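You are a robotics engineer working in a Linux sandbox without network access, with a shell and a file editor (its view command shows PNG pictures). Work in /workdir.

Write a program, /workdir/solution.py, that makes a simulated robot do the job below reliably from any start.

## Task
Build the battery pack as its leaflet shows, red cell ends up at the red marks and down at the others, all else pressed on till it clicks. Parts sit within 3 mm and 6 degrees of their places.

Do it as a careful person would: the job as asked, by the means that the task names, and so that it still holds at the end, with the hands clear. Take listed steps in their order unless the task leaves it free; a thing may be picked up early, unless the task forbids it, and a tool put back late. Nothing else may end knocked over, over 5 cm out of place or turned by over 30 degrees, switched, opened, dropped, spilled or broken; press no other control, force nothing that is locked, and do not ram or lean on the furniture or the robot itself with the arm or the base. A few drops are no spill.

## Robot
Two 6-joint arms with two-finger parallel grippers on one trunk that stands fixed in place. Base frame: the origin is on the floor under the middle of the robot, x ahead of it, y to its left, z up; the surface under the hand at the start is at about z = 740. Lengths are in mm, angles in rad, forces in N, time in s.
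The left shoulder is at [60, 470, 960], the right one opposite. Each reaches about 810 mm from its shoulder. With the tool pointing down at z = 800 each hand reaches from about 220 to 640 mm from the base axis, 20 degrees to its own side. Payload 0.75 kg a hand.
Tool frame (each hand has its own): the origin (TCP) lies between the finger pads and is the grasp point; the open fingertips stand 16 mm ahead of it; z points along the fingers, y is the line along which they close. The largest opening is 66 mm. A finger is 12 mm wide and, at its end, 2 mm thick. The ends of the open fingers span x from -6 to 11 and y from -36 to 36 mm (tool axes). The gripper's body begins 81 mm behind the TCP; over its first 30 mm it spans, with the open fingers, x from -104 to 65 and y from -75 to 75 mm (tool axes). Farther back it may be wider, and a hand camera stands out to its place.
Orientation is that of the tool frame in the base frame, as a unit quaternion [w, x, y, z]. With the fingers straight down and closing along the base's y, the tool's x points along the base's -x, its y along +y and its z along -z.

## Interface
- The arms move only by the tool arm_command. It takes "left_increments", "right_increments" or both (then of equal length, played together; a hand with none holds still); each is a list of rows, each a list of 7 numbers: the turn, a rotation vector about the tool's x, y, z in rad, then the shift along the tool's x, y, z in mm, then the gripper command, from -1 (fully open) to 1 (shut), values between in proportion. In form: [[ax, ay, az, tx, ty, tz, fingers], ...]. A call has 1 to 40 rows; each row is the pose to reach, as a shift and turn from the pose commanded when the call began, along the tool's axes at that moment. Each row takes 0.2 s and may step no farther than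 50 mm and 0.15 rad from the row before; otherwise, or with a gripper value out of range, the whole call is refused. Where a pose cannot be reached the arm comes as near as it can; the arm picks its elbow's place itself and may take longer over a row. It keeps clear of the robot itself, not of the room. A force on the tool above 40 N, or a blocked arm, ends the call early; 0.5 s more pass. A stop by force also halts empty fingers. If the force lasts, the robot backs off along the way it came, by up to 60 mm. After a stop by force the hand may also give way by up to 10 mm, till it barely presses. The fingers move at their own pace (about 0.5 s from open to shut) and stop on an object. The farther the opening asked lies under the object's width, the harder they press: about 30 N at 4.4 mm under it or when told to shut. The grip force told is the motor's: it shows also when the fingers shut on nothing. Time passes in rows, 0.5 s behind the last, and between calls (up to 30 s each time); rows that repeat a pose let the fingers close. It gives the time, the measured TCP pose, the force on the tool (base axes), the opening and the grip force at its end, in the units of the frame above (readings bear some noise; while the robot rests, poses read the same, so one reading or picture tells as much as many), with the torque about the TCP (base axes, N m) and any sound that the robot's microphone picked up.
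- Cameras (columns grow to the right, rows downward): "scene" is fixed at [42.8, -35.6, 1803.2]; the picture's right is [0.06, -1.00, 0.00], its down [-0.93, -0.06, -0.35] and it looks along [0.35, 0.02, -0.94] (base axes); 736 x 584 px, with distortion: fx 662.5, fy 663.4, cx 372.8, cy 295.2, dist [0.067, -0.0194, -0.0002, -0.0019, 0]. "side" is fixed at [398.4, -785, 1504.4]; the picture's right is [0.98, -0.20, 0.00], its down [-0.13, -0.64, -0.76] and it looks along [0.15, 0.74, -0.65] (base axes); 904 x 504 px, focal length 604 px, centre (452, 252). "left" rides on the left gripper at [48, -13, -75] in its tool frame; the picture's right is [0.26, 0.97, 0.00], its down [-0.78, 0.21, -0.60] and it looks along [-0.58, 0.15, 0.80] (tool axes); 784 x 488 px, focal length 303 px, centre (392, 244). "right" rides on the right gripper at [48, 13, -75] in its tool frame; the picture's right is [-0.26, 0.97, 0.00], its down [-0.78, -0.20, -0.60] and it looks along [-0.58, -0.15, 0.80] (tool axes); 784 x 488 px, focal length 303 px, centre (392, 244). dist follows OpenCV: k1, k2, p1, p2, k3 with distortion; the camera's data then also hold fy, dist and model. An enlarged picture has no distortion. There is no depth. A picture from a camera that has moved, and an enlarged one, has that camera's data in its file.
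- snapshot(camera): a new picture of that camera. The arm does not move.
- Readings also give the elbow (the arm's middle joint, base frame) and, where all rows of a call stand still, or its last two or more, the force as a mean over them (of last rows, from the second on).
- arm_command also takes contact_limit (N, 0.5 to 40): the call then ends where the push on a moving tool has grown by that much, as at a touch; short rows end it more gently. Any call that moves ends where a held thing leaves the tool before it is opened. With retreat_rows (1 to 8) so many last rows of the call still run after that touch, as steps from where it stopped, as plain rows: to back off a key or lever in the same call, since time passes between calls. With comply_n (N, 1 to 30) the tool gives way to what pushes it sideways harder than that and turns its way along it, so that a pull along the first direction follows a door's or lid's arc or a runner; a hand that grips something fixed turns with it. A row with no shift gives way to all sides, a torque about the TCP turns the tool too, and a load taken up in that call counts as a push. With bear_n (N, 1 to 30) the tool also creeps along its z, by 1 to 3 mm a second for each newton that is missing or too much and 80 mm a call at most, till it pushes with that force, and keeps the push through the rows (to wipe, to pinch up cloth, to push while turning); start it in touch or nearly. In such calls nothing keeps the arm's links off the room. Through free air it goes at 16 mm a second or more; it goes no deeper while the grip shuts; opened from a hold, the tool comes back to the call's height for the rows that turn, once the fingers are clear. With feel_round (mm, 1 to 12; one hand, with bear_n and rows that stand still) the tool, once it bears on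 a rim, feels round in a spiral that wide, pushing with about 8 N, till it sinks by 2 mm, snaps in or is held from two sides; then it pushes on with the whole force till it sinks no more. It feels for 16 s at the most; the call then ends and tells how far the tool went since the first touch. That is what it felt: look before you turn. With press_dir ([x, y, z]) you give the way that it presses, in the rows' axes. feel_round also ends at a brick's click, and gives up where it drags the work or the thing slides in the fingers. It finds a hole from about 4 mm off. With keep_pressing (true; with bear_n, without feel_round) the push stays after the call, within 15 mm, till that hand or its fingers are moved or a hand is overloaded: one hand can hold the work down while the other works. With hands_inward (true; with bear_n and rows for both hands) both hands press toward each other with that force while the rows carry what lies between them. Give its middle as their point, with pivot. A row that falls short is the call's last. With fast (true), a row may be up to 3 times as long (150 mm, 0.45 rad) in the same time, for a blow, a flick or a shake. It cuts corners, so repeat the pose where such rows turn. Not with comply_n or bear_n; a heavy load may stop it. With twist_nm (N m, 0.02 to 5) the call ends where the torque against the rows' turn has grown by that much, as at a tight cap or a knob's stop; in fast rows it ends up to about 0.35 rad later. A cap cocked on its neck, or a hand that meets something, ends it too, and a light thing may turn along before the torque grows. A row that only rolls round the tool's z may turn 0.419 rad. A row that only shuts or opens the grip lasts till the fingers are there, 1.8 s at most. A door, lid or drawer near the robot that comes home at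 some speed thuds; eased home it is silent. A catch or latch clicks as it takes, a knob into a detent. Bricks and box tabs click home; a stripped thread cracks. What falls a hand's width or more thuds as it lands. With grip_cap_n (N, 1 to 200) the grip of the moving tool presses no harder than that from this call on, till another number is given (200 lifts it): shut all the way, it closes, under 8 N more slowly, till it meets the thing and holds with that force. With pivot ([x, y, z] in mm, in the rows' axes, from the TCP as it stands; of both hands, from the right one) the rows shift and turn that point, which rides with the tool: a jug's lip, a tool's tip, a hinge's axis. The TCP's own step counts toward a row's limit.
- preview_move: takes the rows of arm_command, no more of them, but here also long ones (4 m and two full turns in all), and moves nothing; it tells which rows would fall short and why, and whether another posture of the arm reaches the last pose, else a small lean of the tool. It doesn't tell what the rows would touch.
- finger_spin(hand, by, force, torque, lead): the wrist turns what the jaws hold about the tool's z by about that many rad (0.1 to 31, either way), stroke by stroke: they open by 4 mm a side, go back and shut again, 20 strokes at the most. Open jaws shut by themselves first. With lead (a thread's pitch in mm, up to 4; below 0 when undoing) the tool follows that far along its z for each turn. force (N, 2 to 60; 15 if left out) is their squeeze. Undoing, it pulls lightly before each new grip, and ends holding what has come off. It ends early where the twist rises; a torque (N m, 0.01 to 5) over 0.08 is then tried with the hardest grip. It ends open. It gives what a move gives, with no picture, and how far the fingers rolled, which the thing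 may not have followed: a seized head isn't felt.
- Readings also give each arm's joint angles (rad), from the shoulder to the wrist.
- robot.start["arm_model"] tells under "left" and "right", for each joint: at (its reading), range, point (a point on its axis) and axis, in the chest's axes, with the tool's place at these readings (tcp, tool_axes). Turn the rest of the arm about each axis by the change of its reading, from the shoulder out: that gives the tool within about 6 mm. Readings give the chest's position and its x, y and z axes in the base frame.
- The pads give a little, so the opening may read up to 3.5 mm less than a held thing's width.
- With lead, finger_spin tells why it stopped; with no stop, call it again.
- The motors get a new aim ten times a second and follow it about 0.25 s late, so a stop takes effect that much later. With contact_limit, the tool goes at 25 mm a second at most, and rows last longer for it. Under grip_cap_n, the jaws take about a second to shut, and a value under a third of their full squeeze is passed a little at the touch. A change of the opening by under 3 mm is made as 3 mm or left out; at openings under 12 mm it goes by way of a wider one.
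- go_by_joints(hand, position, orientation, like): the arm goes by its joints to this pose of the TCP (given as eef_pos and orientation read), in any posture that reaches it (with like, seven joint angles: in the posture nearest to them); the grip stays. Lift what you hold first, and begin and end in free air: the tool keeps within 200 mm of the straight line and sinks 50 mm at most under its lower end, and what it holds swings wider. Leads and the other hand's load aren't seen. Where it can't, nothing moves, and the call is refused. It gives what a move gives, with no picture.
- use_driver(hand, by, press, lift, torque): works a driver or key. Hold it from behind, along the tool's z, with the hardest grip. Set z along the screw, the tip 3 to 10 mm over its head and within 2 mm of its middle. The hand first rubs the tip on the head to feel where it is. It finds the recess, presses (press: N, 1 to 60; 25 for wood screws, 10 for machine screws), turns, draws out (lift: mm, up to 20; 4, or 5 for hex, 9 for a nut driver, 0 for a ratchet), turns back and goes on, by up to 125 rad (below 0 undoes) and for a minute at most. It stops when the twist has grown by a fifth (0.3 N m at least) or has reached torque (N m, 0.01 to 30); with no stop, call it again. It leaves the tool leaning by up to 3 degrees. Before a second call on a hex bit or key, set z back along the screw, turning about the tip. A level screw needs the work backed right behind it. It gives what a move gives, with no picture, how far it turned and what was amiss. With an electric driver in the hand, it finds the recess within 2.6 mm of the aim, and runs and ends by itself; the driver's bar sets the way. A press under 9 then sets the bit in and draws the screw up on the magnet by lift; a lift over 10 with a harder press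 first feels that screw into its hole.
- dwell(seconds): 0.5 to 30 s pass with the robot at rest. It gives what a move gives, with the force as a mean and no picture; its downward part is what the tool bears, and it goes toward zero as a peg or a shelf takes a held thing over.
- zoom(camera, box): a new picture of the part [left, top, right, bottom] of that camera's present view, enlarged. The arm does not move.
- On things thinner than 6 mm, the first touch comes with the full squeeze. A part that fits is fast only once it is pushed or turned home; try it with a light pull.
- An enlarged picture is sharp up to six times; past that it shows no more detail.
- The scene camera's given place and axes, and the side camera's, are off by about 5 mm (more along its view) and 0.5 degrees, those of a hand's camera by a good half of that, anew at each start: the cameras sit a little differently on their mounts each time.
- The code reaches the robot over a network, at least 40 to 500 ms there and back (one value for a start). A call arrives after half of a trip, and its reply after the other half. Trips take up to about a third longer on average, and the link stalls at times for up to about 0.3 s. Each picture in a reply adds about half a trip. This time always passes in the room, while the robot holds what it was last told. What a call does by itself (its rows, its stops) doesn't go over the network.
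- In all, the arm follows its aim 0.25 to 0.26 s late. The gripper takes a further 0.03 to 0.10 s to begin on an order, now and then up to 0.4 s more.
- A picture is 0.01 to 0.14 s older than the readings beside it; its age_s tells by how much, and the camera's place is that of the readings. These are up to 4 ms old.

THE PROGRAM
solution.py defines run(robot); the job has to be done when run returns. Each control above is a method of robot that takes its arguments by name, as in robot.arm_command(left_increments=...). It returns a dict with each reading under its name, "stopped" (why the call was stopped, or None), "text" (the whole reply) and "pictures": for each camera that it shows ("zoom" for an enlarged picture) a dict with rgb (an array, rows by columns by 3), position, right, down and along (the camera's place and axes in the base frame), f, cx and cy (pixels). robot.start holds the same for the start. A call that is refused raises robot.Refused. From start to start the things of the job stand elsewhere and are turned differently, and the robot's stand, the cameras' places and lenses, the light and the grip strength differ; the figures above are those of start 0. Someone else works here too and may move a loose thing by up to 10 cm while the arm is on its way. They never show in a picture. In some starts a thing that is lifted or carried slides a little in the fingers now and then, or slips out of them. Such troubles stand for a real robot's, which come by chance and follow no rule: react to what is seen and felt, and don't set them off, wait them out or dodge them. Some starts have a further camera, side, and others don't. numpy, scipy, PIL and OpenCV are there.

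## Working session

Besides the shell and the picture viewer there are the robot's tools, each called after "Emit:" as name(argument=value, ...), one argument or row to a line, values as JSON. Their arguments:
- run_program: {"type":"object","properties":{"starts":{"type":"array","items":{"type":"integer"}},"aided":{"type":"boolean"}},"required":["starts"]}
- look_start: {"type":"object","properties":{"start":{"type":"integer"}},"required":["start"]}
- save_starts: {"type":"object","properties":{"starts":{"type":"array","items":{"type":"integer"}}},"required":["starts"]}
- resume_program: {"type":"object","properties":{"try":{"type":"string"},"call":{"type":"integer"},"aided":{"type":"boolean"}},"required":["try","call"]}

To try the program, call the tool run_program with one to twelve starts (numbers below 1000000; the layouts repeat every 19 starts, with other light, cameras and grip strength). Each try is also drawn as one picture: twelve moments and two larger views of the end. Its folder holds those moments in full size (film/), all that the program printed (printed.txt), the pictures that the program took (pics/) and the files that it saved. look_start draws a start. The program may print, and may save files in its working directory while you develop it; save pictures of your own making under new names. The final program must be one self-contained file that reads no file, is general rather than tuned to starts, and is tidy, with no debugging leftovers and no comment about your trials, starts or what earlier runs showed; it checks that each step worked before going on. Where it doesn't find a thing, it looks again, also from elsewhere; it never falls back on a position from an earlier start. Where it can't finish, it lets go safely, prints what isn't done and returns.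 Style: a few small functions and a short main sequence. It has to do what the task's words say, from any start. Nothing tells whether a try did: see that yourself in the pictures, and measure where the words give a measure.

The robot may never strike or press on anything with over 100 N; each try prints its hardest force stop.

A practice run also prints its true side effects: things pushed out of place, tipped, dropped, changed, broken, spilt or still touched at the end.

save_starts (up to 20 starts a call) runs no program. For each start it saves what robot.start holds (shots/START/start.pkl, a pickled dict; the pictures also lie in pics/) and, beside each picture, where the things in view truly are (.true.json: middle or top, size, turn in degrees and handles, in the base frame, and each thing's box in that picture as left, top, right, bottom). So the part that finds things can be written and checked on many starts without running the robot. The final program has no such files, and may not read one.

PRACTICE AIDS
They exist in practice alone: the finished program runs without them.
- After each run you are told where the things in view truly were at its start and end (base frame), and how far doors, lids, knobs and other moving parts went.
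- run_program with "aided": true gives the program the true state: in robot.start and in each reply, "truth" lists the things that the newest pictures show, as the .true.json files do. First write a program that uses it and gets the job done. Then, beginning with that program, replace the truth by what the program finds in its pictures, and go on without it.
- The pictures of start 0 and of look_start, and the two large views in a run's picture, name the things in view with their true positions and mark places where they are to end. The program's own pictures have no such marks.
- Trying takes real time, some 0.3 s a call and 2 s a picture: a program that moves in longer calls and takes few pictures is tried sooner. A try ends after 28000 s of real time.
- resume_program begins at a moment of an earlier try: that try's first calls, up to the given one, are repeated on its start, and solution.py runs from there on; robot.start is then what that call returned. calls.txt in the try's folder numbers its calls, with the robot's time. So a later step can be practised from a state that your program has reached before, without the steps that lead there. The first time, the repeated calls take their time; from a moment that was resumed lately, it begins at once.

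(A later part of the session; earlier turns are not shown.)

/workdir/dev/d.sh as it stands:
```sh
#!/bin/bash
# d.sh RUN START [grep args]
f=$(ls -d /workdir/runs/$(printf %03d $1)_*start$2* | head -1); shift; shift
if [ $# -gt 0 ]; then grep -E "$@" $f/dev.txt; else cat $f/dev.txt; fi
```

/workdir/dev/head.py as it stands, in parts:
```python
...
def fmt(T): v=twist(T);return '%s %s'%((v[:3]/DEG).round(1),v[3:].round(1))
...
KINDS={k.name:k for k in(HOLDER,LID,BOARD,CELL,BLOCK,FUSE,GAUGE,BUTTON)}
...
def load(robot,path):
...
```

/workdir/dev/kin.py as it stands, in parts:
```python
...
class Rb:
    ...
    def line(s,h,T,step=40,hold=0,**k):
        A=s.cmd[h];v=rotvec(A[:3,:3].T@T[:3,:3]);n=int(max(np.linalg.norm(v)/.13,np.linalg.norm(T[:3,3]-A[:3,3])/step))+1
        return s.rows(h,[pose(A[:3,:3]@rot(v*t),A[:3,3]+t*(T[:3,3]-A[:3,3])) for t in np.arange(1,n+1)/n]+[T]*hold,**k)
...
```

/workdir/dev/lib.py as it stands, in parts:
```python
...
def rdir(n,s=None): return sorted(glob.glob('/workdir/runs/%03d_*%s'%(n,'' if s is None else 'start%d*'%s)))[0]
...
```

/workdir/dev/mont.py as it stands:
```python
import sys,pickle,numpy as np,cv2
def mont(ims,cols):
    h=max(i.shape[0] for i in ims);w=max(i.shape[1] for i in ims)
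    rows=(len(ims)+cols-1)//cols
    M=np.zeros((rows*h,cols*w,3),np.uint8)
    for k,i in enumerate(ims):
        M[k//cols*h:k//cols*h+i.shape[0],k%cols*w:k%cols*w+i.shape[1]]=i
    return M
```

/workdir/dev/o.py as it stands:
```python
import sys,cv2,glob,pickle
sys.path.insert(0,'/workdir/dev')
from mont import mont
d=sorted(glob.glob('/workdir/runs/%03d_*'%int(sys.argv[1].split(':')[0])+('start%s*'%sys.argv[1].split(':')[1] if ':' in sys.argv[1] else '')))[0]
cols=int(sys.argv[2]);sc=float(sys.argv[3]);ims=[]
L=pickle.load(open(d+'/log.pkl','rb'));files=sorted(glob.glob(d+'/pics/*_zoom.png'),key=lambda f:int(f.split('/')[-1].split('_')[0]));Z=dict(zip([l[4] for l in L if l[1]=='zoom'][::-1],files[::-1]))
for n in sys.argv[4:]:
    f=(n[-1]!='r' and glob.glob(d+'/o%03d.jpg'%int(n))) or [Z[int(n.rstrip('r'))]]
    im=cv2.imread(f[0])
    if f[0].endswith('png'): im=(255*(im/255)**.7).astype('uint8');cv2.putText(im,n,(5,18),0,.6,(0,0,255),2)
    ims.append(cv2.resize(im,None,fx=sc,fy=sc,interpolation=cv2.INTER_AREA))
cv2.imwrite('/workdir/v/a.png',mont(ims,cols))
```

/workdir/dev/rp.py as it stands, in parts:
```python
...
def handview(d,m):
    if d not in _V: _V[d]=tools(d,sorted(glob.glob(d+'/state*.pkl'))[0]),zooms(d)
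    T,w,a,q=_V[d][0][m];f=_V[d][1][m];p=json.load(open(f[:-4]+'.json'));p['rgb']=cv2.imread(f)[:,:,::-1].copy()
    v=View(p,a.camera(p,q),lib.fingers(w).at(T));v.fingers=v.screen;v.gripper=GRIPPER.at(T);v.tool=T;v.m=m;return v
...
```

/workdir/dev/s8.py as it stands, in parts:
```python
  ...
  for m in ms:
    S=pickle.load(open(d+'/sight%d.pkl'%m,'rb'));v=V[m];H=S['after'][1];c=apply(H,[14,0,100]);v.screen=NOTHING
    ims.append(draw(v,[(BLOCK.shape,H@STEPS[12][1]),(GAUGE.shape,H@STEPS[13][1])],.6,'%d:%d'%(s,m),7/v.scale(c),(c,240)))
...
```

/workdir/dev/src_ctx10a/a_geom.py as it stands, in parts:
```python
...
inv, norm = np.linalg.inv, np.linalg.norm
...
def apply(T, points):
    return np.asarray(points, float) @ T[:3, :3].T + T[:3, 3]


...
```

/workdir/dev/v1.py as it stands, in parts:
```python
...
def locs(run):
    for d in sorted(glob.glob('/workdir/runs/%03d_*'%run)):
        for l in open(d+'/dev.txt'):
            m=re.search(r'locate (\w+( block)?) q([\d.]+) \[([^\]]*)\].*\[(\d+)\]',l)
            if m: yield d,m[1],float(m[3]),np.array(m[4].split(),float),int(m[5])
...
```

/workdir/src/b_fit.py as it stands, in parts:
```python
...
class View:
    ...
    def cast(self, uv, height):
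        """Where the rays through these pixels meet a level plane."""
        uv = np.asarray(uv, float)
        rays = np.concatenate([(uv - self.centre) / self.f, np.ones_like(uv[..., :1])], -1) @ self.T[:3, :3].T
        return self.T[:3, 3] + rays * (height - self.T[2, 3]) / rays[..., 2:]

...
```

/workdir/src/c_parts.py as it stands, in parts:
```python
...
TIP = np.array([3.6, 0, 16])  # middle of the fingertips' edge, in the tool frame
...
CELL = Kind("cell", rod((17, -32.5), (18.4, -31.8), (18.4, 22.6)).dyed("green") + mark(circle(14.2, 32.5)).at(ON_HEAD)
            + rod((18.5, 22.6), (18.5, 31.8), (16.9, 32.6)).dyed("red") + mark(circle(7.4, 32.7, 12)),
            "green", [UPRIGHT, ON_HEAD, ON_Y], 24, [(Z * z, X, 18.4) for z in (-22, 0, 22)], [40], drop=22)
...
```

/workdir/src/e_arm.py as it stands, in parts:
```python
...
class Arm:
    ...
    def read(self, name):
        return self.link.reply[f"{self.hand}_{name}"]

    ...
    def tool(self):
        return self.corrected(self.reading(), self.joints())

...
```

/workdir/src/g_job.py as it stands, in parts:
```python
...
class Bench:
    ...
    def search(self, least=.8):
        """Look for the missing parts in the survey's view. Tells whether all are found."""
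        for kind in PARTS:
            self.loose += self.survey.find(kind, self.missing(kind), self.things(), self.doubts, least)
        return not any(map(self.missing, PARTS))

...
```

Emit:
run_program(
  starts=[80,99,89,82,60,67,71,72],
)

```text
start 80: the program ran to its end; ended at 1730 s after 1400 calls; force stops 0; side effects: none; picture: runs/033_start80/film.png
truly, at the start (base frame, mm): battery cell middle [556.0, 234.0, 783.0], turned -90.0 degrees; battery cell middle [556.0, 90.0, 783.0], turned -90.0 degrees; battery cell middle [496.0, 138.0, 783.0], turned -90.0 degrees; battery cell middle [496.0, 282.0, 783.0], turned -90.0 degrees; battery cell middle [556.0, 138.0, 783.0], turned -90.0 degrees; battery cell middle [520.0, 190.0, 783.0], turned -99.0 degrees; battery cell middle [556.0, 186.0, 783.0], turned -90.0 degrees; battery cell middle [396.0, 111.0, 783.0], turned -160.0 degrees; battery cell middle [556.0, 282.0, 783.0], turned -90.0 degrees; battery cell middle [459.0, 207.0, 783.0], turned -36.0 degrees; protection board middle [466.0, -220.0, 767.0], turned -90.0 degrees; blade fuse middle [614.0, 24.0, 756.0], turned 88.0 degrees; terminal block middle [433.0, -55.0, 765.0], turned -140.0 degrees; charge gauge middle [429.0, 19.0, 759.0], turned 40.0 degrees; battery lid middle [544.0, -290.0, 781.0], turned -76.0 degrees; release button middle [338.0, -310.0, 758.0], turned -121.0 degrees
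truly, at the end (base frame, mm): battery cell middle [519.0, -73.0, 787.0], turned 168.0 degrees; battery cell middle [499.0, -10.0, 787.0], turned 139.0 degrees; battery cell middle [498.0, -73.0, 787.0], turned 161.0 degrees; battery cell middle [498.0, -52.0, 787.0], turned 6.0 degrees; battery cell middle [499.0, 11.0, 787.0], turned 100.0 degrees; battery cell middle [520.0, -31.0, 788.0], turned 164.0 degrees; battery cell middle [520.0, -52.0, 787.0], turned 179.0 degrees; battery cell middle [499.0, -31.0, 787.0], turned 163.0 degrees; battery cell middle [520.0, -10.0, 787.0], turned -6.0 degrees; battery cell middle [521.0, 11.0, 787.0], turned 171.0 degrees; protection board middle [510.0, -31.0, 827.0], turned -90.0 degrees; blade fuse middle [510.0, 3.0, 836.0], turned 90.0 degrees; terminal block middle [510.0, -31.0, 840.0], turned -90.0 degrees; charge gauge middle [509.0, -65.0, 839.0], turned -90.0 degrees; battery lid middle [510.0, -31.0, 825.0], turned -92.0 degrees; release button middle [508.0, -85.0, 853.0], turned -92.0 degrees
setback: the cell is not in the fingers
setback: the cell is not in the fingers
setback: the cell is not in the fingers
setback: the cell is not in the fingers

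start 99: the program ran to its end; ended at 1796 s after 1648 calls; force stops 0; side effects: none; picture: runs/033_start99/film.png
truly, at the start (base frame, mm): battery cell middle [556.0, 234.0, 783.0], turned -90.0 degrees; battery cell middle [556.0, 90.0, 783.0], turned -90.0 degrees; battery cell middle [496.0, 138.0, 783.0], turned -90.0 degrees; battery cell middle [496.0, 282.0, 783.0], turned -90.0 degrees; battery cell middle [556.0, 138.0, 783.0], turned -90.0 degrees; battery cell middle [520.0, 190.0, 783.0], turned -99.0 degrees; battery cell middle [556.0, 186.0, 783.0], turned -90.0 degrees; battery cell middle [396.0, 111.0, 783.0], turned -160.0 degrees; battery cell middle [556.0, 282.0, 783.0], turned -90.0 degrees; battery cell middle [459.0, 207.0, 783.0], turned -36.0 degrees; protection board middle [466.0, -220.0, 767.0], turned -90.0 degrees; blade fuse middle [614.0, 24.0, 756.0], turned 88.0 degrees; terminal block middle [433.0, -55.0, 765.0], turned -140.0 degrees; charge gauge middle [429.0, 19.0, 759.0], turned 40.0 degrees; battery lid middle [544.0, -290.0, 781.0], turned -76.0 degrees; release button middle [338.0, -310.0, 758.0], turned -121.0 degrees
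truly, at the end (base frame, mm): battery cell middle [524.0, 1.0, 787.0], turned -78.0 degrees; battery cell middle [388.0, -120.0, 783.0], turned -32.0 degrees; battery cell middle [498.0, -82.0, 787.0], turned -37.0 degrees; battery cell middle [502.0, -20.0, 787.0], turned -9.0 degrees; battery cell middle [503.0, 2.0, 787.0], turned 44.0 degrees; battery cell middle [520.0, -62.0, 788.0], turned 165.0 degrees; battery cell middle [499.0, -61.0, 787.0], turned -37.0 degrees; battery cell middle [501.0, -40.0, 787.0], turned 159.0 degrees; battery cell middle [523.0, -20.0, 787.0], turned -61.0 degrees; battery cell middle [522.0, -41.0, 788.0], turned -172.0 degrees; protection board middle [466.0, -220.0, 767.0], turned -90.0 degrees; blade fuse middle [643.0, 27.0, 745.0], turned 128.0 degrees; terminal block middle [433.0, -55.0, 765.0], turned -140.0 degrees; charge gauge middle [429.0, 19.0, 759.0], turned 34.0 degrees; battery lid middle [544.0, -290.0, 781.0], turned -76.0 degrees; release button middle [338.0, -309.0, 758.0], turned -121.0 degrees
setback: the cell is not in the fingers
setback: the fuse is not in the fingers
setback: the cell is not seen over its place
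setback: the cell is gone
setback: the cell does not go in
setback: the cell does not go in
setback: the cell does not go in
setback: the cell does not go in
setback: the cell does not go in
setback: the cell does not go in
setback: the cell does not go in
not done: cell, board, fuse, terminal block, gauge, lid, button, button

start 89: the program ran to its end; ended at 1254 s after 1046 calls; force stops 0; side effects: none; picture: runs/033_start89/film.png
truly, at the start (base frame, mm): battery cell middle [556.0, 234.0, 783.0], turned -90.0 degrees; battery cell middle [556.0, 90.0, 783.0], turned -90.0 degrees; battery cell middle [400.0, 142.0, 783.0], turned -161.0 degrees; battery cell middle [496.0, 282.0, 783.0], turned -90.0 degrees; battery cell middle [537.0, 151.0, 783.0], turned 48.0 degrees; battery cell middle [457.0, 202.0, 783.0], turned -169.0 degrees; battery cell middle [556.0, 186.0, 783.0], turned -90.0 degrees; battery cell middle [421.0, 57.0, 783.0], turned 115.0 degrees; battery cell middle [556.0, 282.0, 783.0], turned -90.0 degrees; battery cell middle [460.0, 254.0, 783.0], turned -177.0 degrees; protection board middle [466.0, -220.0, 767.0], turned -90.0 degrees; blade fuse middle [311.0, -29.0, 756.0], turned 163.0 degrees; terminal block middle [599.0, 45.0, 765.0], turned -71.0 degrees; charge gauge middle [354.0, -64.0, 759.0], turned -60.0 degrees; battery lid middle [582.0, -187.0, 781.0], turned -106.0 degrees; release button middle [279.0, 18.0, 749.0], turned -156.0 degrees
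truly, at the end (base frame, mm): battery cell middle [501.0, 7.0, 787.0], turned -12.0 degrees; battery cell middle [500.0, -56.0, 787.0], turned -119.0 degrees; battery cell middle [522.0, -35.0, 787.0], turned 134.0 degrees; battery cell middle [501.0, -14.0, 787.0], turned -20.0 degrees; battery cell middle [500.0, -77.0, 787.0], turned -34.0 degrees; battery cell middle [522.0, 7.0, 787.0], turned -151.0 degrees; battery cell middle [521.0, -56.0, 787.0], turned -57.0 degrees; battery cell middle [501.0, -35.0, 787.0], turned 149.0 degrees; battery cell middle [522.0, -14.0, 787.0], turned -12.0 degrees; battery cell middle [521.0, -77.0, 787.0], turned -171.0 degrees; protection board middle [511.0, -35.0, 827.0], turned -91.0 degrees; blade fuse middle [512.0, -1.0, 835.0], turned 91.0 degrees; terminal block middle [511.0, -35.0, 839.0], turned -91.0 degrees; charge gauge middle [511.0, -69.0, 838.0], turned -92.0 degrees; battery lid middle [511.0, -35.0, 825.0], turned -92.0 degrees; release button middle [513.0, 19.0, 853.0], turned -92.0 degrees

start 82: the program ran to its end; ended at 2138 s after 1889 calls; force stops 0; side effects: none; picture: runs/033_start82/film.png
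truly, at the start (base frame, mm): battery cell middle [655.0, 218.0, 749.0], turned 85.0 degrees; battery cell middle [556.0, 90.0, 783.0], turned -90.0 degrees; battery cell middle [496.0, 138.0, 783.0], turned -90.0 degrees; battery cell middle [496.0, 282.0, 783.0], turned -90.0 degrees; battery cell middle [670.0, 141.0, 749.0], turned 88.0 degrees; battery cell middle [462.0, 193.0, 783.0], turned -29.0 degrees; battery cell middle [556.0, 186.0, 783.0], turned -90.0 degrees; battery cell middle [463.0, 92.0, 783.0], turned -168.0 degrees; battery cell middle [556.0, 282.0, 783.0], turned -90.0 degrees; battery cell middle [496.0, 234.0, 783.0], turned -90.0 degrees; protection board middle [466.0, -220.0, 767.0], turned -90.0 degrees; blade fuse middle [614.0, 40.0, 756.0], turned -99.0 degrees; terminal block middle [320.0, 191.0, 765.0], turned 117.0 degrees; charge gauge middle [413.0, -3.0, 759.0], turned -61.0 degrees; battery lid middle [572.0, -300.0, 781.0], turned 104.0 degrees; release button middle [354.0, -241.0, 758.0], turned -12.0 degrees
truly, at the end (base frame, mm): battery cell middle [497.0, -66.0, 787.0], turned -63.0 degrees; battery cell middle [521.0, -4.0, 787.0], turned 164.0 degrees; battery cell middle [502.0, 18.0, 787.0], turned -133.0 degrees; battery cell middle [501.0, -3.0, 788.0], turned 31.0 degrees; battery cell middle [518.0, -66.0, 787.0], turned 11.0 degrees; battery cell middle [500.0, -24.0, 787.0], turned 63.0 degrees; battery cell middle [498.0, -45.0, 787.0], turned -37.0 degrees; battery cell middle [521.0, -25.0, 787.0], turned 121.0 degrees; battery cell middle [519.0, -46.0, 787.0], turned -155.0 degrees; battery cell middle [522.0, 17.0, 787.0], turned 142.0 degrees; protection board middle [510.0, -24.0, 827.0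], turned -92.0 degrees; blade fuse middle [511.0, 10.0, 835.0], turned 87.0 degrees; terminal block middle [510.0, -24.0, 840.0], turned -92.0 degrees; charge gauge middle [508.0, -58.0, 838.0], turned -94.0 degrees; battery lid middle [510.0, -24.0, 825.0], turned -93.0 degrees; release button middle [513.0, 30.0, 853.0], turned -93.0 degrees
setback: the holder is not in the fingers
setback: the button has slid too far in the fingers
setback: the button has slid too far in the fingers
setback: the button has slid too far in the fingers
setback: the button has slid too far in the fingers
setback: the button has slid too far in the fingers
setback: the button has slid too far in the fingers
setback: the button has slid too far in the fingers
setback: the button has slid too far in the fingers
not done: button

start 60: the program ran to its end; ended at 1495 s after 1268 calls; force stops 0; side effects: none; picture: runs/033_start60/film.png
truly, at the start (base frame, mm): battery cell middle [613.0, 259.0, 783.0], turned 37.0 degrees; battery cell middle [556.0, 90.0, 783.0], turned -90.0 degrees; battery cell middle [496.0, 138.0, 783.0], turned -90.0 degrees; battery cell middle [496.0, 282.0, 783.0], turned -90.0 degrees; battery cell middle [583.0, 124.0, 783.0], turned -161.0 degrees; battery cell middle [454.0, 217.0, 783.0], turned 82.0 degrees; battery cell middle [556.0, 186.0, 783.0], turned -90.0 degrees; battery cell middle [503.0, 60.0, 783.0], turned 11.0 degrees; battery cell middle [556.0, 282.0, 783.0], turned -90.0 degrees; battery cell middle [459.0, 265.0, 783.0], turned -135.0 degrees; protection board middle [466.0, -220.0, 767.0], turned -90.0 degrees; blade fuse middle [455.0, 72.0, 756.0], turned 89.0 degrees; terminal block middle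 [436.0, -32.0, 765.0], turned 139.0 degrees; charge gauge middle [627.0, 146.0, 756.0], turned 0.0 degrees; battery lid middle [534.0, -252.0, 781.0], turned 84.0 degrees; release button middle [419.0, 44.0, 758.0], turned 126.0 degrees
truly, at the end (base frame, mm): battery cell middle [522.0, -72.0, 787.0], turned 32.0 degrees; battery cell middle [501.0, -50.0, 787.0], turned -125.0 degrees; battery cell middle [503.0, 13.0, 787.0], turned -103.0 degrees; battery cell middle [502.0, -8.0, 787.0], turned -41.0 degrees; battery cell middle [501.0, -71.0, 787.0], turned -147.0 degrees; battery cell middle [502.0, -29.0, 787.0], turned -172.0 degrees; battery cell middle [522.0, -51.0, 787.0], turned -59.0 degrees; battery cell middle [523.0, -30.0, 787.0], turned 38.0 degrees; battery cell middle [523.0, -9.0, 787.0], turned -59.0 degrees; battery cell middle [524.0, 12.0, 787.0], turned -55.0 degrees; protection board middle [512.0, -29.0, 827.0], turned -91.0 degrees; blade fuse middle [513.0, 5.0, 835.0], turned 88.0 degrees; terminal block middle [512.0, -29.0, 839.0], turned 88.0 degrees; charge gauge middle [511.0, -63.0, 839.0], turned -91.0 degrees; battery lid middle [512.0, -29.0, 825.0], turned -91.0 degrees; release button middle [511.0, -83.0, 853.0], turned -91.0 degrees
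setback: the terminal block is gone

start 67: the program ran to its end; ended at 1673 s after 1448 calls; force stops 0; side effects: none; picture: runs/033_start67/film.png
truly, at the start (base frame, mm): battery cell middle [530.0, 231.0, 783.0], turned 2.0 degrees; battery cell middle [556.0, 90.0, 783.0], turned -90.0 degrees; battery cell middle [496.0, 138.0, 783.0], turned -90.0 degrees; battery cell middle [496.0, 282.0, 783.0], turned -90.0 degrees; battery cell middle [556.0, 138.0, 783.0], turned -90.0 degrees; battery cell middle [461.0, 176.0, 783.0], turned 93.0 degrees; battery cell middle [556.0, 186.0, 783.0], turned -90.0 degrees; battery cell middle [410.0, 29.0, 783.0], turned -68.0 degrees; battery cell middle [556.0, 282.0, 783.0], turned -90.0 degrees; battery cell middle [496.0, 234.0, 783.0], turned -90.0 degrees; protection board middle [466.0, -220.0, 767.0], turned -90.0 degrees; blade fuse middle [412.0, 359.0, 745.0], turned -6.0 degrees; terminal block middle [329.0, 58.0, 765.0], turned -1.0 degrees; charge gauge middle [580.0, -28.0, 759.0], turned -118.0 degrees; battery lid middle [398.0, -56.0, 781.0], turned 166.0 degrees; release button middle [611.0, -91.0, 758.0], turned -81.0 degrees
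truly, at the end (base frame, mm): battery cell middle [527.0, -32.0, 787.0], turned -116.0 degrees; battery cell middle [527.0, -11.0, 787.0], turned -122.0 degrees; battery cell middle [506.0, -74.0, 787.0], turned 177.0 degrees; battery cell middle [527.0, -53.0, 787.0], turned -147.0 degrees; battery cell middle [527.0, -74.0, 787.0], turned 178.0 degrees; battery cell middle [506.0, -32.0, 787.0], turned -37.0 degrees; battery cell middle [506.0, -11.0, 787.0], turned -170.0 degrees; battery cell middle [506.0, 10.0, 787.0], turned -105.0 degrees; battery cell middle [506.0, -53.0, 787.0], turned 172.0 degrees; battery cell middle [527.0, 10.0, 787.0], turned -79.0 degrees; protection board middle [517.0, -32.0, 827.0], turned -90.0 degrees; blade fuse middle [517.0, 2.0, 835.0], turned 89.0 degrees; terminal block middle [517.0, -32.0, 839.0], turned 90.0 degrees; charge gauge middle [517.0, -66.0, 839.0], turned -90.0 degrees; battery lid middle [517.0, -32.0, 825.0], turned -91.0 degrees; release button middle [516.0, -86.0, 853.0], turned -91.0 degrees
setback: the right camera's views of the holder disagree
setback: the gauge has slid too far in the fingers
setback: the button has slid too far in the fingers

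start 71: the program ran to its end; ended at 2053 s after 1435 calls; force stops 0; side effects: none; picture: runs/033_start71/film.png
truly, at the start (base frame, mm): battery cell middle [602.0, 216.0, 783.0], turned -122.0 degrees; battery cell middle [556.0, 90.0, 783.0], turned -90.0 degrees; battery cell middle [435.0, 134.0, 783.0], turned -75.0 degrees; battery cell middle [496.0, 282.0, 783.0], turned -90.0 degrees; battery cell middle [579.0, 151.0, 783.0], turned -33.0 degrees; battery cell middle [496.0, 186.0, 783.0], turned -90.0 degrees; battery cell middle [556.0, 186.0, 783.0], turned -90.0 degrees; battery cell middle [462.0, 72.0, 783.0], turned 159.0 degrees; battery cell middle [556.0, 282.0, 783.0], turned -90.0 degrees; battery cell middle [471.0, 226.0, 783.0], turned 25.0 degrees; protection board middle [466.0, -220.0, 767.0], turned -90.0 degrees; blade fuse middle [610.0, 18.0, 756.0], turned 59.0 degrees; terminal block middle [597.0, 263.0, 765.0], turned -9.0 degrees; charge gauge middle [464.0, 280.0, 759.0], turned 22.0 degrees; battery lid middle [325.0, -161.0, 781.0], turned 74.0 degrees; release button middle [399.0, -156.0, 758.0], turned -17.0 degrees
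truly, at the end (base frame, mm): battery cell middle [532.0, -68.0, 787.0], turned 160.0 degrees; battery cell middle [512.0, -4.0, 787.0], turned 166.0 degrees; battery cell middle [512.0, 17.0, 787.0], turned -104.0 degrees; battery cell middle [533.0, -4.0, 787.0], turned 152.0 degrees; battery cell middle [511.0, -67.0, 787.0], turned -27.0 degrees; battery cell middle [533.0, 16.0, 787.0], turned -57.0 degrees; battery cell middle [532.0, -47.0, 787.0], turned -44.0 degrees; battery cell middle [511.0, -25.0, 787.0], turned 172.0 degrees; battery cell middle [511.0, -46.0, 787.0], turned 175.0 degrees; battery cell middle [533.0, -25.0, 787.0], turned 45.0 degrees; protection board middle [522.0, -25.0, 827.0], turned -90.0 degrees; blade fuse middle [522.0, 9.0, 835.0], turned 89.0 degrees; terminal block middle [522.0, -25.0, 840.0], turned -90.0 degrees; charge gauge middle [522.0, -59.0, 839.0], turned -91.0 degrees; battery lid middle [522.0, -25.0, 825.0], turned -92.0 degrees; release button middle [523.0, 29.0, 853.0], turned -92.0 degrees
setback: the lid is not in its place

start 72: the program ran to its end; ended at 1039 s after 848 calls; force stops 0; side effects: none; picture: runs/033_start72/film.png
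truly, at the start (base frame, mm): battery cell middle [602.0, 259.0, 783.0], turned 87.0 degrees; battery cell middle [556.0, 90.0, 783.0], turned -90.0 degrees; battery cell middle [469.0, 153.0, 783.0], turned 114.0 degrees; battery cell middle [496.0, 282.0, 783.0], turned -90.0 degrees; battery cell middle [603.0, 157.0, 783.0], turned -52.0 degrees; battery cell middle [522.0, 189.0, 783.0], turned 170.0 degrees; battery cell middle [556.0, 186.0, 783.0], turned -90.0 degrees; battery cell middle [496.0, 90.0, 783.0], turned -90.0 degrees; battery cell middle [556.0, 282.0, 783.0], turned -90.0 degrees; battery cell middle [430.0, 221.0, 783.0], turned -160.0 degrees; protection board middle [466.0, -220.0, 767.0], turned -90.0 degrees; blade fuse middle [413.0, -234.0, 756.0], turned -30.0 degrees; terminal block middle [438.0, 309.0, 765.0], turned -12.0 degrees; charge gauge middle [592.0, 87.0, 759.0], turned 16.0 degrees; battery lid middle [362.0, 2.0, 781.0], turned 31.0 degrees; release button middle [311.0, -202.0, 758.0], turned -164.0 degrees
truly, at the end (base frame, mm): battery cell middle [503.0, -4.0, 787.0], turned 145.0 degrees; battery cell middle [519.0, -68.0, 787.0], turned -75.0 degrees; battery cell middle [497.0, -87.0, 787.0], turned 32.0 degrees; battery cell middle [522.0, -26.0, 787.0], turned -29.0 degrees; battery cell middle [500.0, -46.0, 787.0], turned -61.0 degrees; battery cell middle [518.0, -88.0, 787.0], turned 76.0 degrees; battery cell middle [502.0, -25.0, 787.0], turned -16.0 degrees; battery cell middle [524.0, -5.0, 787.0], turned -64.0 degrees; battery cell middle [498.0, -67.0, 787.0], turned -151.0 degrees; battery cell middle [521.0, -47.0, 788.0], turned 119.0 degrees; protection board middle [510.0, -46.0,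 827.0], turned -94.0 degrees; blade fuse middle [468.0, -211.0, 756.0], turned -31.0 degrees; terminal block middle [438.0, 309.0, 765.0], turned -12.0 degrees; charge gauge middle [592.0, 86.0, 759.0], turned 6.0 degrees; battery lid middle [362.0, 2.0, 781.0], turned 31.0 degrees; release button middle [311.0, -202.0, 758.0], turned -163.0 degrees
setback: the fuse is gone
setback: the fuse is out of reach
setback: the fuse is out of reach
setback: the fuse is out of reach
setback: the fuse is out of reach
setback: the fuse is out of reach
setback: the fuse is out of reach
setback: the fuse is out of reach
not done: fuse, terminal block, gauge, lid, button, button
```

```bash
cd /workdir; bash d.sh 33 99 'SETBACK|locate fuse|TAKEN|LAID|BUILT|STOCK|SEARCH|PUSHED|stopped|heard' | grep -vE '(fit|clear_the_back) SETB' | cut -c1-175 | head -58
```

```text
90 92s STOCK holder [  0.    0.  -89.9] [510.  -29.7 751. ] li[ 544 -290  775] bo[ 465 -219  765] ce[457 206 784] ce[495 138 784] ce[553 138 784] ce[395 111 783] ce[553 233 78
111 138s TAKEN holder right relay 4.8 w 54 53.6 lean30 head90 camup tiltY-0 [510. -30. 751.] -> lean30 head120 camup tiltY-0 [386. -88. 751.] tip [-1.3  0.  27.2]
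131 160s LAID holder [387.  -87.5 789.1]
152 188s TAKEN cell left relay 5.1 w 18.4 16.9 lean15 head1 camup tiltY0 [553. 138. 783.] -> lean15 head-165 camup tiltY-0 [362.  44. 784.] tip [ 0.   0.3 14.4]
173 210s LAID cell [361.9  44.2 783.5]
190 233s !! stopped arm_command stopped in row 9 (left hand): the held thing left the tool; the commanded pose is now the measured one 
190 233s    heard  thud
190 233s take SETBACK the cell is not in the fingers
206 239s STOCK holder [  0.   0. -60.] [387.  -87.5 751. ] li[ 544 -290  775] bo[ 465 -219  765] ce[457 206 784] ce[395 111 783] ce[553 233 784] ce[517 189 783] ce[361  44 784
209 258s   locate fuse q0.75 [614.1  24.2 755.5] moved [ 0.4 -1.7  1.3  3.1 -0.2 -0.6] [209]
219 276s take SETBACK the fuse is not in the fingers
237 284s STOCK holder [  0.   0. -60.] [387.  -87.5 751. ] li[ 544 -290  775] bo[ 465 -219  765] ce[457 206 784] ce[395 111 783] ce[553 233 784] ce[517 189 783] ce[361  44 784
256 317s TAKEN holder right final 6.8 w 54 53.4 lean30 head120 camup tiltY-0 [387. -88. 751.] -> lean30 head90 camup tiltY-0 [510. -30. 751.] tip [-3.   0.  28.4]
276 338s LAID holder [512.  -28.7 789.1]
295 361s TAKEN cell right final 7.0 w 18.4 16.7 lean30 head102 camdn tiltY-0 [361.  44. 783.] -> lean30 head45 camdn tiltY-0 [501.  13. 788.] tip [ 0.  -2.9 16.3]
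323 388s BUILT 1 cell
344 413s TAKEN cell left final 5.5 w 18.4 16.9 lean38 head-93 camup tiltY-0 [553. 233. 783.] -> lean38 head-76 camup tiltY-0 [521.  14. 788.] tip [-0.  -3.  18.1]
371 438s BUILT 2 cell
390 461s TAKEN cell right final 6.9 w 18.4 16.7 lean38 head45 camdn tiltY-0 [395. 111. 783.] -> lean38 head14 camdn tiltY-0 [501. -27. 788.] tip [-0.  -2.7 18.1]
424 494s BUILT 3 cell
445 517s TAKEN cell left final 5.4 w 18.4 16.9 lean37 head76 camup tiltY0 [457. 206. 783.] -> lean38 head-61 camup tiltY-0 [521. -27. 788.] tip [-0.  -3.2 15.4]
472 545s BUILT 4 cell
492 570s TAKEN cell left final 6.4 w 18.4 16.9 lean37 head-114 camdn tiltY1 [495. 138. 783.] -> lean38 head-61 camdn tiltY-0 [500. -68. 788.] tip [ 0.  -3.1 17.2]
519 597s BUILT 5 cell
539 620s TAKEN cell left final 4.7 w 18.4 16.9 lean53 head16 camup tiltY0 [517. 189. 783.] -> lean53 head-76 camup tiltY0 [521. -68. 788.] tip [-0.  -3.3 18. ]
565 648s BUILT 6 cell
586 673s TAKEN cell left final 5.6 w 18.4 16.9 lean29 head-140 camdn tiltY-0 [494. 281. 784.] -> lean30 head-34 camdn tiltY0 [501.   1. 788.] tip [  0.    2.3 -16.5]
599 688s insert SETBACK the cell is not seen over its place
623 716s LAID cell [494.4 280.5 783.5]
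638 719s STOCK holder [ -0.  -0. -94.] [508.9 -42.1 751. ] li[ 544 -290  775] bo[ 465 -219  765] ce[533 116 760] ce[554 281 783] ce[554 185 783] ce[494 280 783] te[432 -54 765
656 746s TAKEN cell left final 5.5 w 18.4 16.9 lean29 head-127 camup tiltY-0 [494. 280. 784.] -> lean30 head-34 camup tiltY-0 [500. -20. 788.] tip [ -0.   -2.9 -17. ]
684 776s BUILT 7 cell
705 803s TAKEN cell left final 5.4 w 18.4 16.9 lean37 head-97 camup tiltY-1 [554. 281. 784.] -> lean38 head-64 camup tiltY-0 [520. -22. 787.] tip [  0.    3.6 -16.2]
732 829s BUILT 8 cell
756 855s TAKEN cell left final 5.2 w 18.4 16.9 lean38 head-88 camup tiltY-1 [554. 185. 783.] -> lean38 head-34 camup tiltY0 [496. -62. 788.] tip [ -0.    3.2 -16.3]
786 886s BUILT 9 cell
807 910s TAKEN cell left relay 3.3 w 18.4 16.7 lean22 head-3 camup tiltY-0 [533. 116. 760.] -> lean23 head30 camup tiltY0 [362.  56. 760.] tip [-0.  -5.5  1.1]
828 932s LAID cell [364.6  52.4 760.2]
838 943s take SETBACK the cell is gone
857 952s STOCK holder [ -0.   -0.  -93.9] [508.1 -41.8 751. ] li[ 544 -290  775] bo[ 465 -219  765] ce[360 140 760] te[432 -54 765] fu[640  28 745] ga[427  19 759] bu[329 -11 
875 979s TAKEN cell right final 4.9 w 18.4 16.7 lean30 head60 camdn tiltY0 [360. 140. 760.] -> lean60 head-4 camup tiltY-0 [517. -64. 788.] tip [  0.    4.5 -20.6]
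932 1041s insert SETBACK the cell does not go in
955 1069s LAID cell [ 374.9 -111.1  760.2]
970 1072s STOCK holder [ -0.    0.  -93.9] [507.6 -41.1 751. ] li[ 544 -290  775] bo[ 465 -219  765] ce[ 374 -110  760] te[432 -54 765] fu[640  28 745] ga[427  19 759] bu[329 
989 1100s TAKEN cell right final 5.3 w 18.4 16.9 lean21 head-59 camup tiltY-0 [ 374. -110.  760.] -> lean68 head71 camdn tiltY-0 [517. -63. 787.] tip [  0.    6.5 -19.9]
1045 1161s insert SETBACK the cell does not go in
1068 1188s LAID cell [ 362.2 -111.3  760.2]
1083 1192s STOCK holder [  0.    0.  -93.8] [508.2 -41.1 751. ] li[ 544 -290  775] bo[ 465 -219  765] ce[ 361 -111  760] te[432 -54 765] fu[640  28 745] ga[427  19 759] bu[329
1101 1218s TAKEN cell right final 4.8 w 18.4 16.7 lean24 head-90 camup tiltY-0 [ 361. -111.  760.] -> lean67 head-4 camdn tiltY0 [517. -63. 788.] tip [ -0.   -4.7 -18.1]
1155 1274s insert SETBACK the cell does not go in
1178 1301s LAID cell [ 374.9 -112.   760.2]
1193 1304s STOCK holder [ -0.   -0.  -93.8] [507.5 -40.5 751. ] li[ 544 -289  775] bo[ 465 -219  765] ce[ 370 -114  760] te[432 -54 765] fu[640  28 745] ga[427  19 759] bu[329
1213 1333s TAKEN cell right final 4.9 w 18.4 16.9 lean37 head-61 camdn tiltY-0 [ 370. -114.  760.] -> lean53 head71 camup tiltY0 [517. -62. 788.] tip [ -0.    6.1 -18.3]
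1270 1397s insert SETBACK the cell does not go in
1294 1425s LAID cell [ 388.  -124.3  783.6]
1309 1429s STOCK holder [  0.    0.  -93.6] [508.2 -41.5 751. ] li[ 544 -289  775] bo[ 465 -219  765] ce[ 387 -124  784] te[432 -54 765] fu[640  28 745] ga[427  19 759] bu[329
1328 1457s TAKEN cell right final 5.6 w 18.4 16.9 lean22 head105 camdn tiltY-0 [ 387. -124.  784.] -> lean23 head26 camdn tiltY-0 [517. -63. 788.] tip [  0.    1.8 -17.4]
1384 1524s insert SETBACK the cell does not go in
```

```bash
cd /workdir; bash d.sh 33 99 | awk '$1>=492 && $1<=600' | grep -E 'sight|inspect|TAKEN|BUILT|lower' | cut -c1-170; bash d.sh 33 99 | awk '$1>=207 && $1<=220' | cut -c1-170
```

```text
492 570s TAKEN cell left final 6.4 w 18.4 16.9 lean37 head-114 camdn tiltY1 [495. 138. 783.] -> lean38 head-61 camdn tiltY-0 [500. -68. 788.] tip [ 0.  -3.1 17.2]
499 577s   sight q0.73 part [1.3 0.1 1.9 0.5 0.8 0.3] pack [ 0.   0.   0.   0.2 -0.4 -0.9] [500, 499]
503 583s    lower 4 [ 0.2 -0.1  0.2] [  0.3   0.8 -49.7] [0.5, -1.4, 2.6]
505 583s   sight q0.73 part [-0.2  0.1  0.8 -0.4 -0.4 -0.2] pack [ 0.  -0.1  0.  -0.3 -0.2 -0. ] [506, 505]
513 591s    lower 8 [ 0.2  0.1 -0.7] [-0.4 -0.5 -1.8] [2.0, -2.0, 3.2]
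519 597s   sight q0.77 part [-0.1  0.1 -1.8  0.3  0.9  1.4] pack [-0.   0.1 -0.1 -0.1  0.6  0.7] [520, 519]
519 597s   inspect [-0.1  0.  -1.7] [0.5 0.  0.7]
519 597s BUILT 5 cell
528 609s    lower 3 [-0.2 -0.4 -0. ] [  0.5  -0.4 -26.8] [0.9, -1.0, 3.7]
535 614s    lower 6 [-0.1  0.1  0.4] [0.7 0.2 1.1] [-1.1, 0.2, 2.4]
539 620s TAKEN cell left final 4.7 w 18.4 16.9 lean53 head16 camup tiltY0 [517. 189. 783.] -> lean53 head-76 camup tiltY0 [521. -68. 788.] tip [-0.  -3.3 18. ]
547 630s   sight q0.76 part [ 1.4  0.3 -0.1 -0.   1.9  0.5] pack [-0.1  0.3 -2.7 -1.1  5.  -0.2] [549, 548]
549 634s    lower 2 [-0.1  0.1 -0.3] [  0.6  -0.9 -51.7] [-5.9, 5.5, 2.8]
551 634s   sight q0.75 part [-0.3  0.1 -0.6  0.1 -0.  -0.2] pack [ 0.  -0.3  0.1  0.1  0.2 -0.5] [553, 552]
559 642s    lower 8 [ 0.5 -0.4  0.4] [  0.1  -0.2 -20.3] [-5.2, 4.6, 2.8]
565 648s   sight q0.79 part [-0.2 -0.1 -1.5  0.   0.3  1.7] pack [0.1 0.4 0.1 0.2 0.4 0.8] [567, 566]
565 648s   inspect [-0.3 -0.5 -1.6] [-0.3 -0.1  1. ]
565 648s BUILT 6 cell
574 662s    lower 3 [0.  0.3 0. ] [  0.4  -0.6 -26.8] [1.6, -1.2, 3.6]
582 667s    lower 7 [ 0.3  0.3 -0.5] [ 1.  -0.  -0.6] [-0.8, 0.4, 2.3]
586 673s TAKEN cell left final 5.6 w 18.4 16.9 lean29 head-140 camdn tiltY-0 [494. 281. 784.] -> lean30 head-34 camdn tiltY0 [501.   1. 788.] tip [  0.    2.3 -16.5]
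594 682s   sight q0.00 part [-0. -0. -0.  0.  0.  0.] pack [ 0. -0. -0.  0.  0.  0.] [596, 595]
599 688s   sight q0.00 part [-0.  0. -0.  0.  0.  0.] pack [ 0. -0. -0.  0.  0.  0.] [601, 597, 600]
209 258s   locate fuse q0.75 [614.1  24.2 755.5] moved [ 0.4 -1.7  1.3  3.1 -0.2 -0.6] [209]
212 268s    lower 2 [-0.3 -0.5  0.2] [  2.8  -0.9 -28.2] [-7.9, 8.3, 4.1]
217 272s    lower 4 [-0.9 -0.3 -0.1] [ 2.1 -2.9  0. ] [-5.7, 7.4, 4.6]
219 276s take SETBACK the fuse is not in the fingers
219 276s clear_the_back SETBACK the fuse is not in the fingers
```

```bash
cd /workdir; python dev/o.py 33:99 3 0.6 549 548 552 567 566 595
```

```text
(no output)
```

View /workdir/v/a.png

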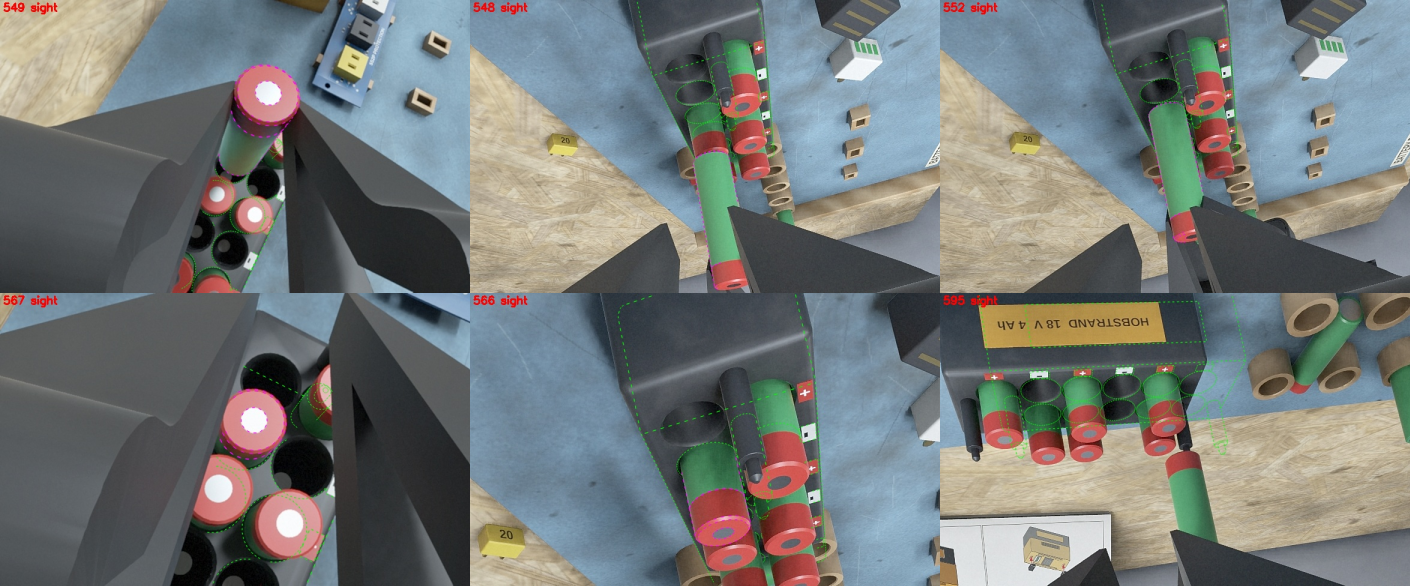

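```bash
cd /workdir; bash d.sh 33 82 | awk '$1>=1240' | grep -E 'sight|TAKEN|BUILT|LAID|STOCK' | cut -c1-170 | sed -n '1,22p'; bash d.sh 33 67 | grep -B2 -E 'insert SETB|calibrate SETB' | cut -c1-190;  bash d.sh 33 72 | grep -E 'locate fuse|STOCK' | cut -c1-150 | head -5; python dev/o.py 33:72 2 0.7 $(bash d.sh 33 72 | grep 'locate fuse' | sed -n '2p;3p' | grep -oE '[0-9]+\]$' | tr -d ']')
```

```text
1245 1457s   sight q0.51 part [ 0.1 -0.4  0.   0.1  0.1  0. ] pack [-0.1 -0.4  0.2  0.6 -0.1  0.2] [1256, 1255]
1254 1469s   sight q0.67 part [ 0.2  1.1 -0.2 -0.1  1.4 -0.6] pack [ 0.6  1.2  0.5 -1.8  1.6  0.3] [1265, 1264]
1254 1469s BUILT 15 lid
1277 1506s TAKEN button right final 4.9 w 22.0 20.8 lean45 head-12 camdn tiltY-0 [ 366. -235.  758.] -> lean45 head89 camup tiltY0 [517.  39. 852.] tip [-0.9 -0.   6.4]
1284 1514s   sight q0.73 part [ 0.1  0.5  0.1 -0.1 -0.3  4.1] pack [-0.1 -0.1 -0.5  1.  -0.5 -0.7] [1295, 1294]
1288 1518s   sight q0.66 part [ 2.6 -0.4  0.3  0.5  0.1 -0.1] pack [-0.   0.1 -0.1 -0.3 -0.4 -0.3] [1299, 1298]
1296 1526s   sight q0.74 part [-1.8 -0.  -0.  -0.3  0.2 -0.1] pack [ 0.1 -0.   0.   0.1  0.3  0. ] [1307, 1306]
1309 1539s   sight q0.78 part [ 2.   0.1 -0.6  0.   0.7  0.3] pack [-0.1 -0.  -0.1  0.   0.4 -0.1] [1320, 1319]
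1309 1539s BUILT 16 button
1334 1570s TAKEN button right final 5.6 w 22.0 20.8 lean36 head-21 camdn tiltY0 [ 343. -162.  758.] -> lean53 head88 camup tiltY0 [515. -69. 852.] tip [2.  0.  5.4]
1341 1578s   sight q0.70 part [ 3.2  0.6  0.5  0.2 -1.5  4.2] pack [-0.5 -0.  -0.1 -0.  -1.  -0.7] [1352, 1351]
1367 1610s LAID button [ 343.5 -160.5  758.1]
1386 1614s STOCK holder [  0.   -0.  -92.1] [517.  -16.3 751. ] bu[ 345 -159  758]
1406 1645s TAKEN button right final 5.6 w 22.0 20.8 lean36 head-21 camdn tiltY-0 [ 346. -160.  758.] -> lean53 head88 camup tiltY0 [515. -70. 852.] tip [ 0.5 -0.   4.5]
1413 1653s   sight q0.70 part [ 4.1  0.7  0.5  0.1 -0.5  3.9] pack [-0.5 -0.1 -0.1  0.2  0.4 -1. ] [1424, 1423]
1439 1685s LAID button [ 346.1 -157.7  758.1]
1458 1688s STOCK holder [  0.   -0.  -92.1] [517.3 -16.2 751. ] bu[ 346 -159  758]
1479 1720s TAKEN button right final 5.6 w 22.0 20.8 lean37 head-21 camdn tiltY-0 [ 348. -160.  758.] -> lean53 head88 camup tiltY0 [515. -70. 852.] tip [1.8 0.  3.9]
1486 1728s   sight q0.70 part [ 4.2 -0.2  0.1  0.5 -0.9  4.1] pack [-0.5 -0.1  0.   0.1  0.1 -0.7] [1497, 1496]
1512 1760s LAID button [ 347.  -158.9  758.1]
1531 1764s STOCK holder [ -0.   -0.  -92.1] [517.4 -16.4 751. ] bu[ 347 -159  758]
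1553 1796s TAKEN button right final 5.6 w 22.0 20.8 lean36 head-21 camdn tiltY-0 [ 349. -159.  758.] -> lean53 head88 camup tiltY-0 [515. -70. 852.] tip [ 3.2 -0.   4.4]
78 93s calibrate SETBACK the right camera's views of the holder disagree
--
1037 1192s TAKEN gauge right final 6.3 w 24.0 23.0 lean14 head-90 camup tiltY0 [ 555. -285.  759.] -> lean76 head90 camdn tiltY-0 [518. -64. 833.] tip [ 5.4 -0.   8.6]
1043 1200s   sight q0.60 part [-4.6  0.6 -1.3 -1.1  0.9  1.8] pack [0.1 0.1 0.2 0.4 0.5 0.3] [1047, 1046]
1043 1200s insert SETBACK the gauge has slid too far in the fingers
--
1333 1548s TAKEN button right final 5.4 w 22.0 20.9 lean38 head-60 camdn tiltY-0 [ 399. -125.  758.] -> lean52 head89 camup tiltY-0 [520. -82. 852.] tip [ 1.2 -0.   3.3]
1340 1556s   sight q0.68 part [ 0.9 -0.1 -0.8 -0.8 -0.5  1.8] pack [-0.3 -0.1 -0.   0.4 -0.8 -0.8] [1345, 1344]
1340 1556s insert SETBACK the button has slid too far in the fingers
98 107s STOCK holder [ -0.   -0.  -90.2] [507.9 -28.  751. ] li[359   5 781] bo[ 462 -218  769] ce[494  93 784] ce[428 225 784] ce[467 156 784] ce[602
679 846s   locate fuse q0.90 [ 409.4 -232.2  757.6] moved [ 0.2  0.4 -0.  -0.4 -0.2  1.6] [683]
707 862s STOCK holder [  0.  -0. -94.] [506.9 -43.7 751. ] li[359   5 781] te[437 313 766] fu[ 465 -210  756] ga[590  89 759] bu[ 613 -154  758] bu[ 3
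710 877s   locate fuse q0.77 [ 464.5 -209.6  755.9] moved [ 1.2 -1.5 -0.4 -0.3  0.  -0.2] [714]
729 887s STOCK holder [ -0.  -0. -94.] [506.9 -43.7 751. ] li[359   5 781] te[437 313 766] fu[ 465 -210  756] ga[590  89 759] bu[ 613 -154  758] bu[ 3
```

View /workdir/v/a.png

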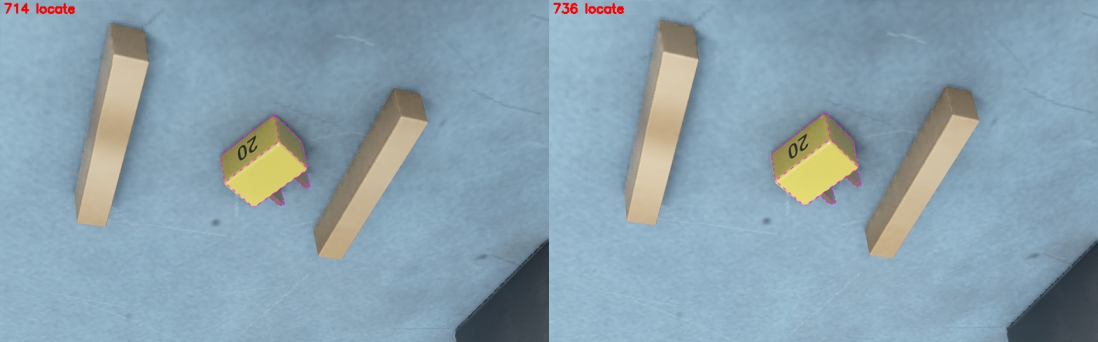

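```bash
cd /workdir/dev && cat > v8.py <<'E'
from rp import *
import re
for run in map(int,sys.argv[1:]):
  for d in sorted(glob.glob('/workdir/runs/%03d_*'%run)):
    L=open(d+'/dev.txt').read().split('\n');line=d[-11:].replace('_start',':');cells={'l':[],'r':[]}
    for i,l in enumerate(L):
        m=re.search(r'TAKEN (\w+)( block)? (\w)\w+ final',l)
        if not m: continue
        s=next((x for x in L[i+1:i+8] if ' sight ' in x),None)
        if not s: continue
        n=int(re.search(r'\[(\d+),[ \d,]*\]$',s)[1]);S=pickle.load(open(d+'/sight%d.pkl'%n,'rb'));tool=S['hands'][m[3]=='r'][0];k=KINDS[S['kind']]
        c=apply(inv(S['T']),apply(tool,TIP));e=tool[:3,:3].T@(apply(S['after'][0],c)-apply(S['T'],c))
        if k is CELL: cells[m[3]].append(e)
        elif k.small and line.count('bu')<3: line+=' %s%s[%.1f %.1f]'%(m[1][:2],m[3].upper(),e[0],e[2])
    print(line,*['ce%s[%.1f %.1f]'%(h.upper(),*np.median(v,0)[[0,2]]) for h,v in cells.items() if v])
E
OMP_NUM_THREADS=1 timeout 500 python v8.py 31 32 33 2>&1 | tail -22; python - <<'E'
from rp import *
d=rdir(33,72);v=handview(d,714);print(v.size)
S=pickle.load(open(sorted(f for f in glob.glob(d+'/state*.pkl') if 'survey' in pickle.load(open(f,'rb')) and any(n=='board' for n,_ in pickle.load(open(f,'rb'))['loose']))[0],'rb'))
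B=[T for n,T in S['loose'] if n=='board'][0];print(fmt(B))
for uv in[(115,52),(149,62),(107,226),(77,222),(402,114),(427,121),(340,259),(318,256)]:
    print(uv,apply(inv(B),v.cast(np.array(uv)/.7,761)))
E
```

```text
031:43 fuR[-2.3 3.5] teR[2.9 -1.6] gaR[0.5 -2.4] buL[0.1 -0.3] buR[1.7 -1.0] ceL[0.5 -0.7] ceR[0.5 0.8]
031:51 fuL[0.6 2.2] teL[-0.4 0.2] gaR[-0.2 1.5] buR[-0.8 1.8] ceL[-0.5 0.4] ceR[0.4 -0.3]
031:57 ceL[0.4 -0.8] ceR[0.8 -1.2]
031:65 fuR[-1.0 0.6] teL[-0.2 -0.2] gaR[-0.4 1.3] buL[2.0 -0.8] buR[1.9 -0.5] ceL[-0.0 -0.6]
032:58 fuL[-0.1 -0.6] teR[1.9 -1.1] gaR[0.6 -0.3] gaR[0.0 0.7] buR[0.0 -1.1] buR[0.5 -2.8] ceL[1.0 -0.8] ceR[0.1 -0.1]
032:59 fuL[-1.8 -0.1] teR[1.7 -0.8] gaR[0.4 0.3] buR[1.7 -1.4] buR[1.6 -1.4] ceL[0.2 -0.2] ceR[0.6 -0.7]
032:61 ceL[-0.2 -0.4] ceR[-0.1 -0.2]
032:63
032:66 fuR[-1.8 -0.9] teL[0.5 0.3] gaR[-0.2 3.0] buL[-0.5 2.5] buR[-0.1 -0.3] ceL[-0.1 -0.1] ceR[0.3 1.2]
032:68 fuR[0.5 -0.0] teL[0.0 -0.4] gaR[0.6 0.4] buR[-1.8 1.4] buR[-0.6 -0.9] ceL[0.1 -0.5] ceR[-0.1 -0.1]
032:70
Traceback (most recent call last):
  File "/workdir/dev/v8.py", line 11, in <module>
    n=int(re.search(r'\[(\d+),[ \d,]*\]$',s)[1]);S=pickle.load(open(d+'/sight%d.pkl'%n,'rb'));tool=S['hands'][m[3]=='r'][0];k=KINDS[S['kind']]
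          ~~~~~~~~~~~~~~~~~~~~~~~~~~~~~~~~~~^^^
TypeError: 'NoneType' object is not subscriptable
[784 488]
[ -0.4   0.1 -90.3] [ 462.3 -218.3  763.2]
(115, 52) [ 39.97 -26.3   -2.42]
(149, 62) [ 32.28 -25.68  -2.4 ]
(107, 226) [32.   25.86 -2.09]
(77, 222) [40.12 25.95 -2.12]
(402, 114) [-31.78 -26.54  -2.21]
(427, 121) [-39.28 -26.13  -2.19]
(340, 259) [-39.3   25.84  -1.88]
(318, 256) [-31.9   25.89  -1.9 ]
```

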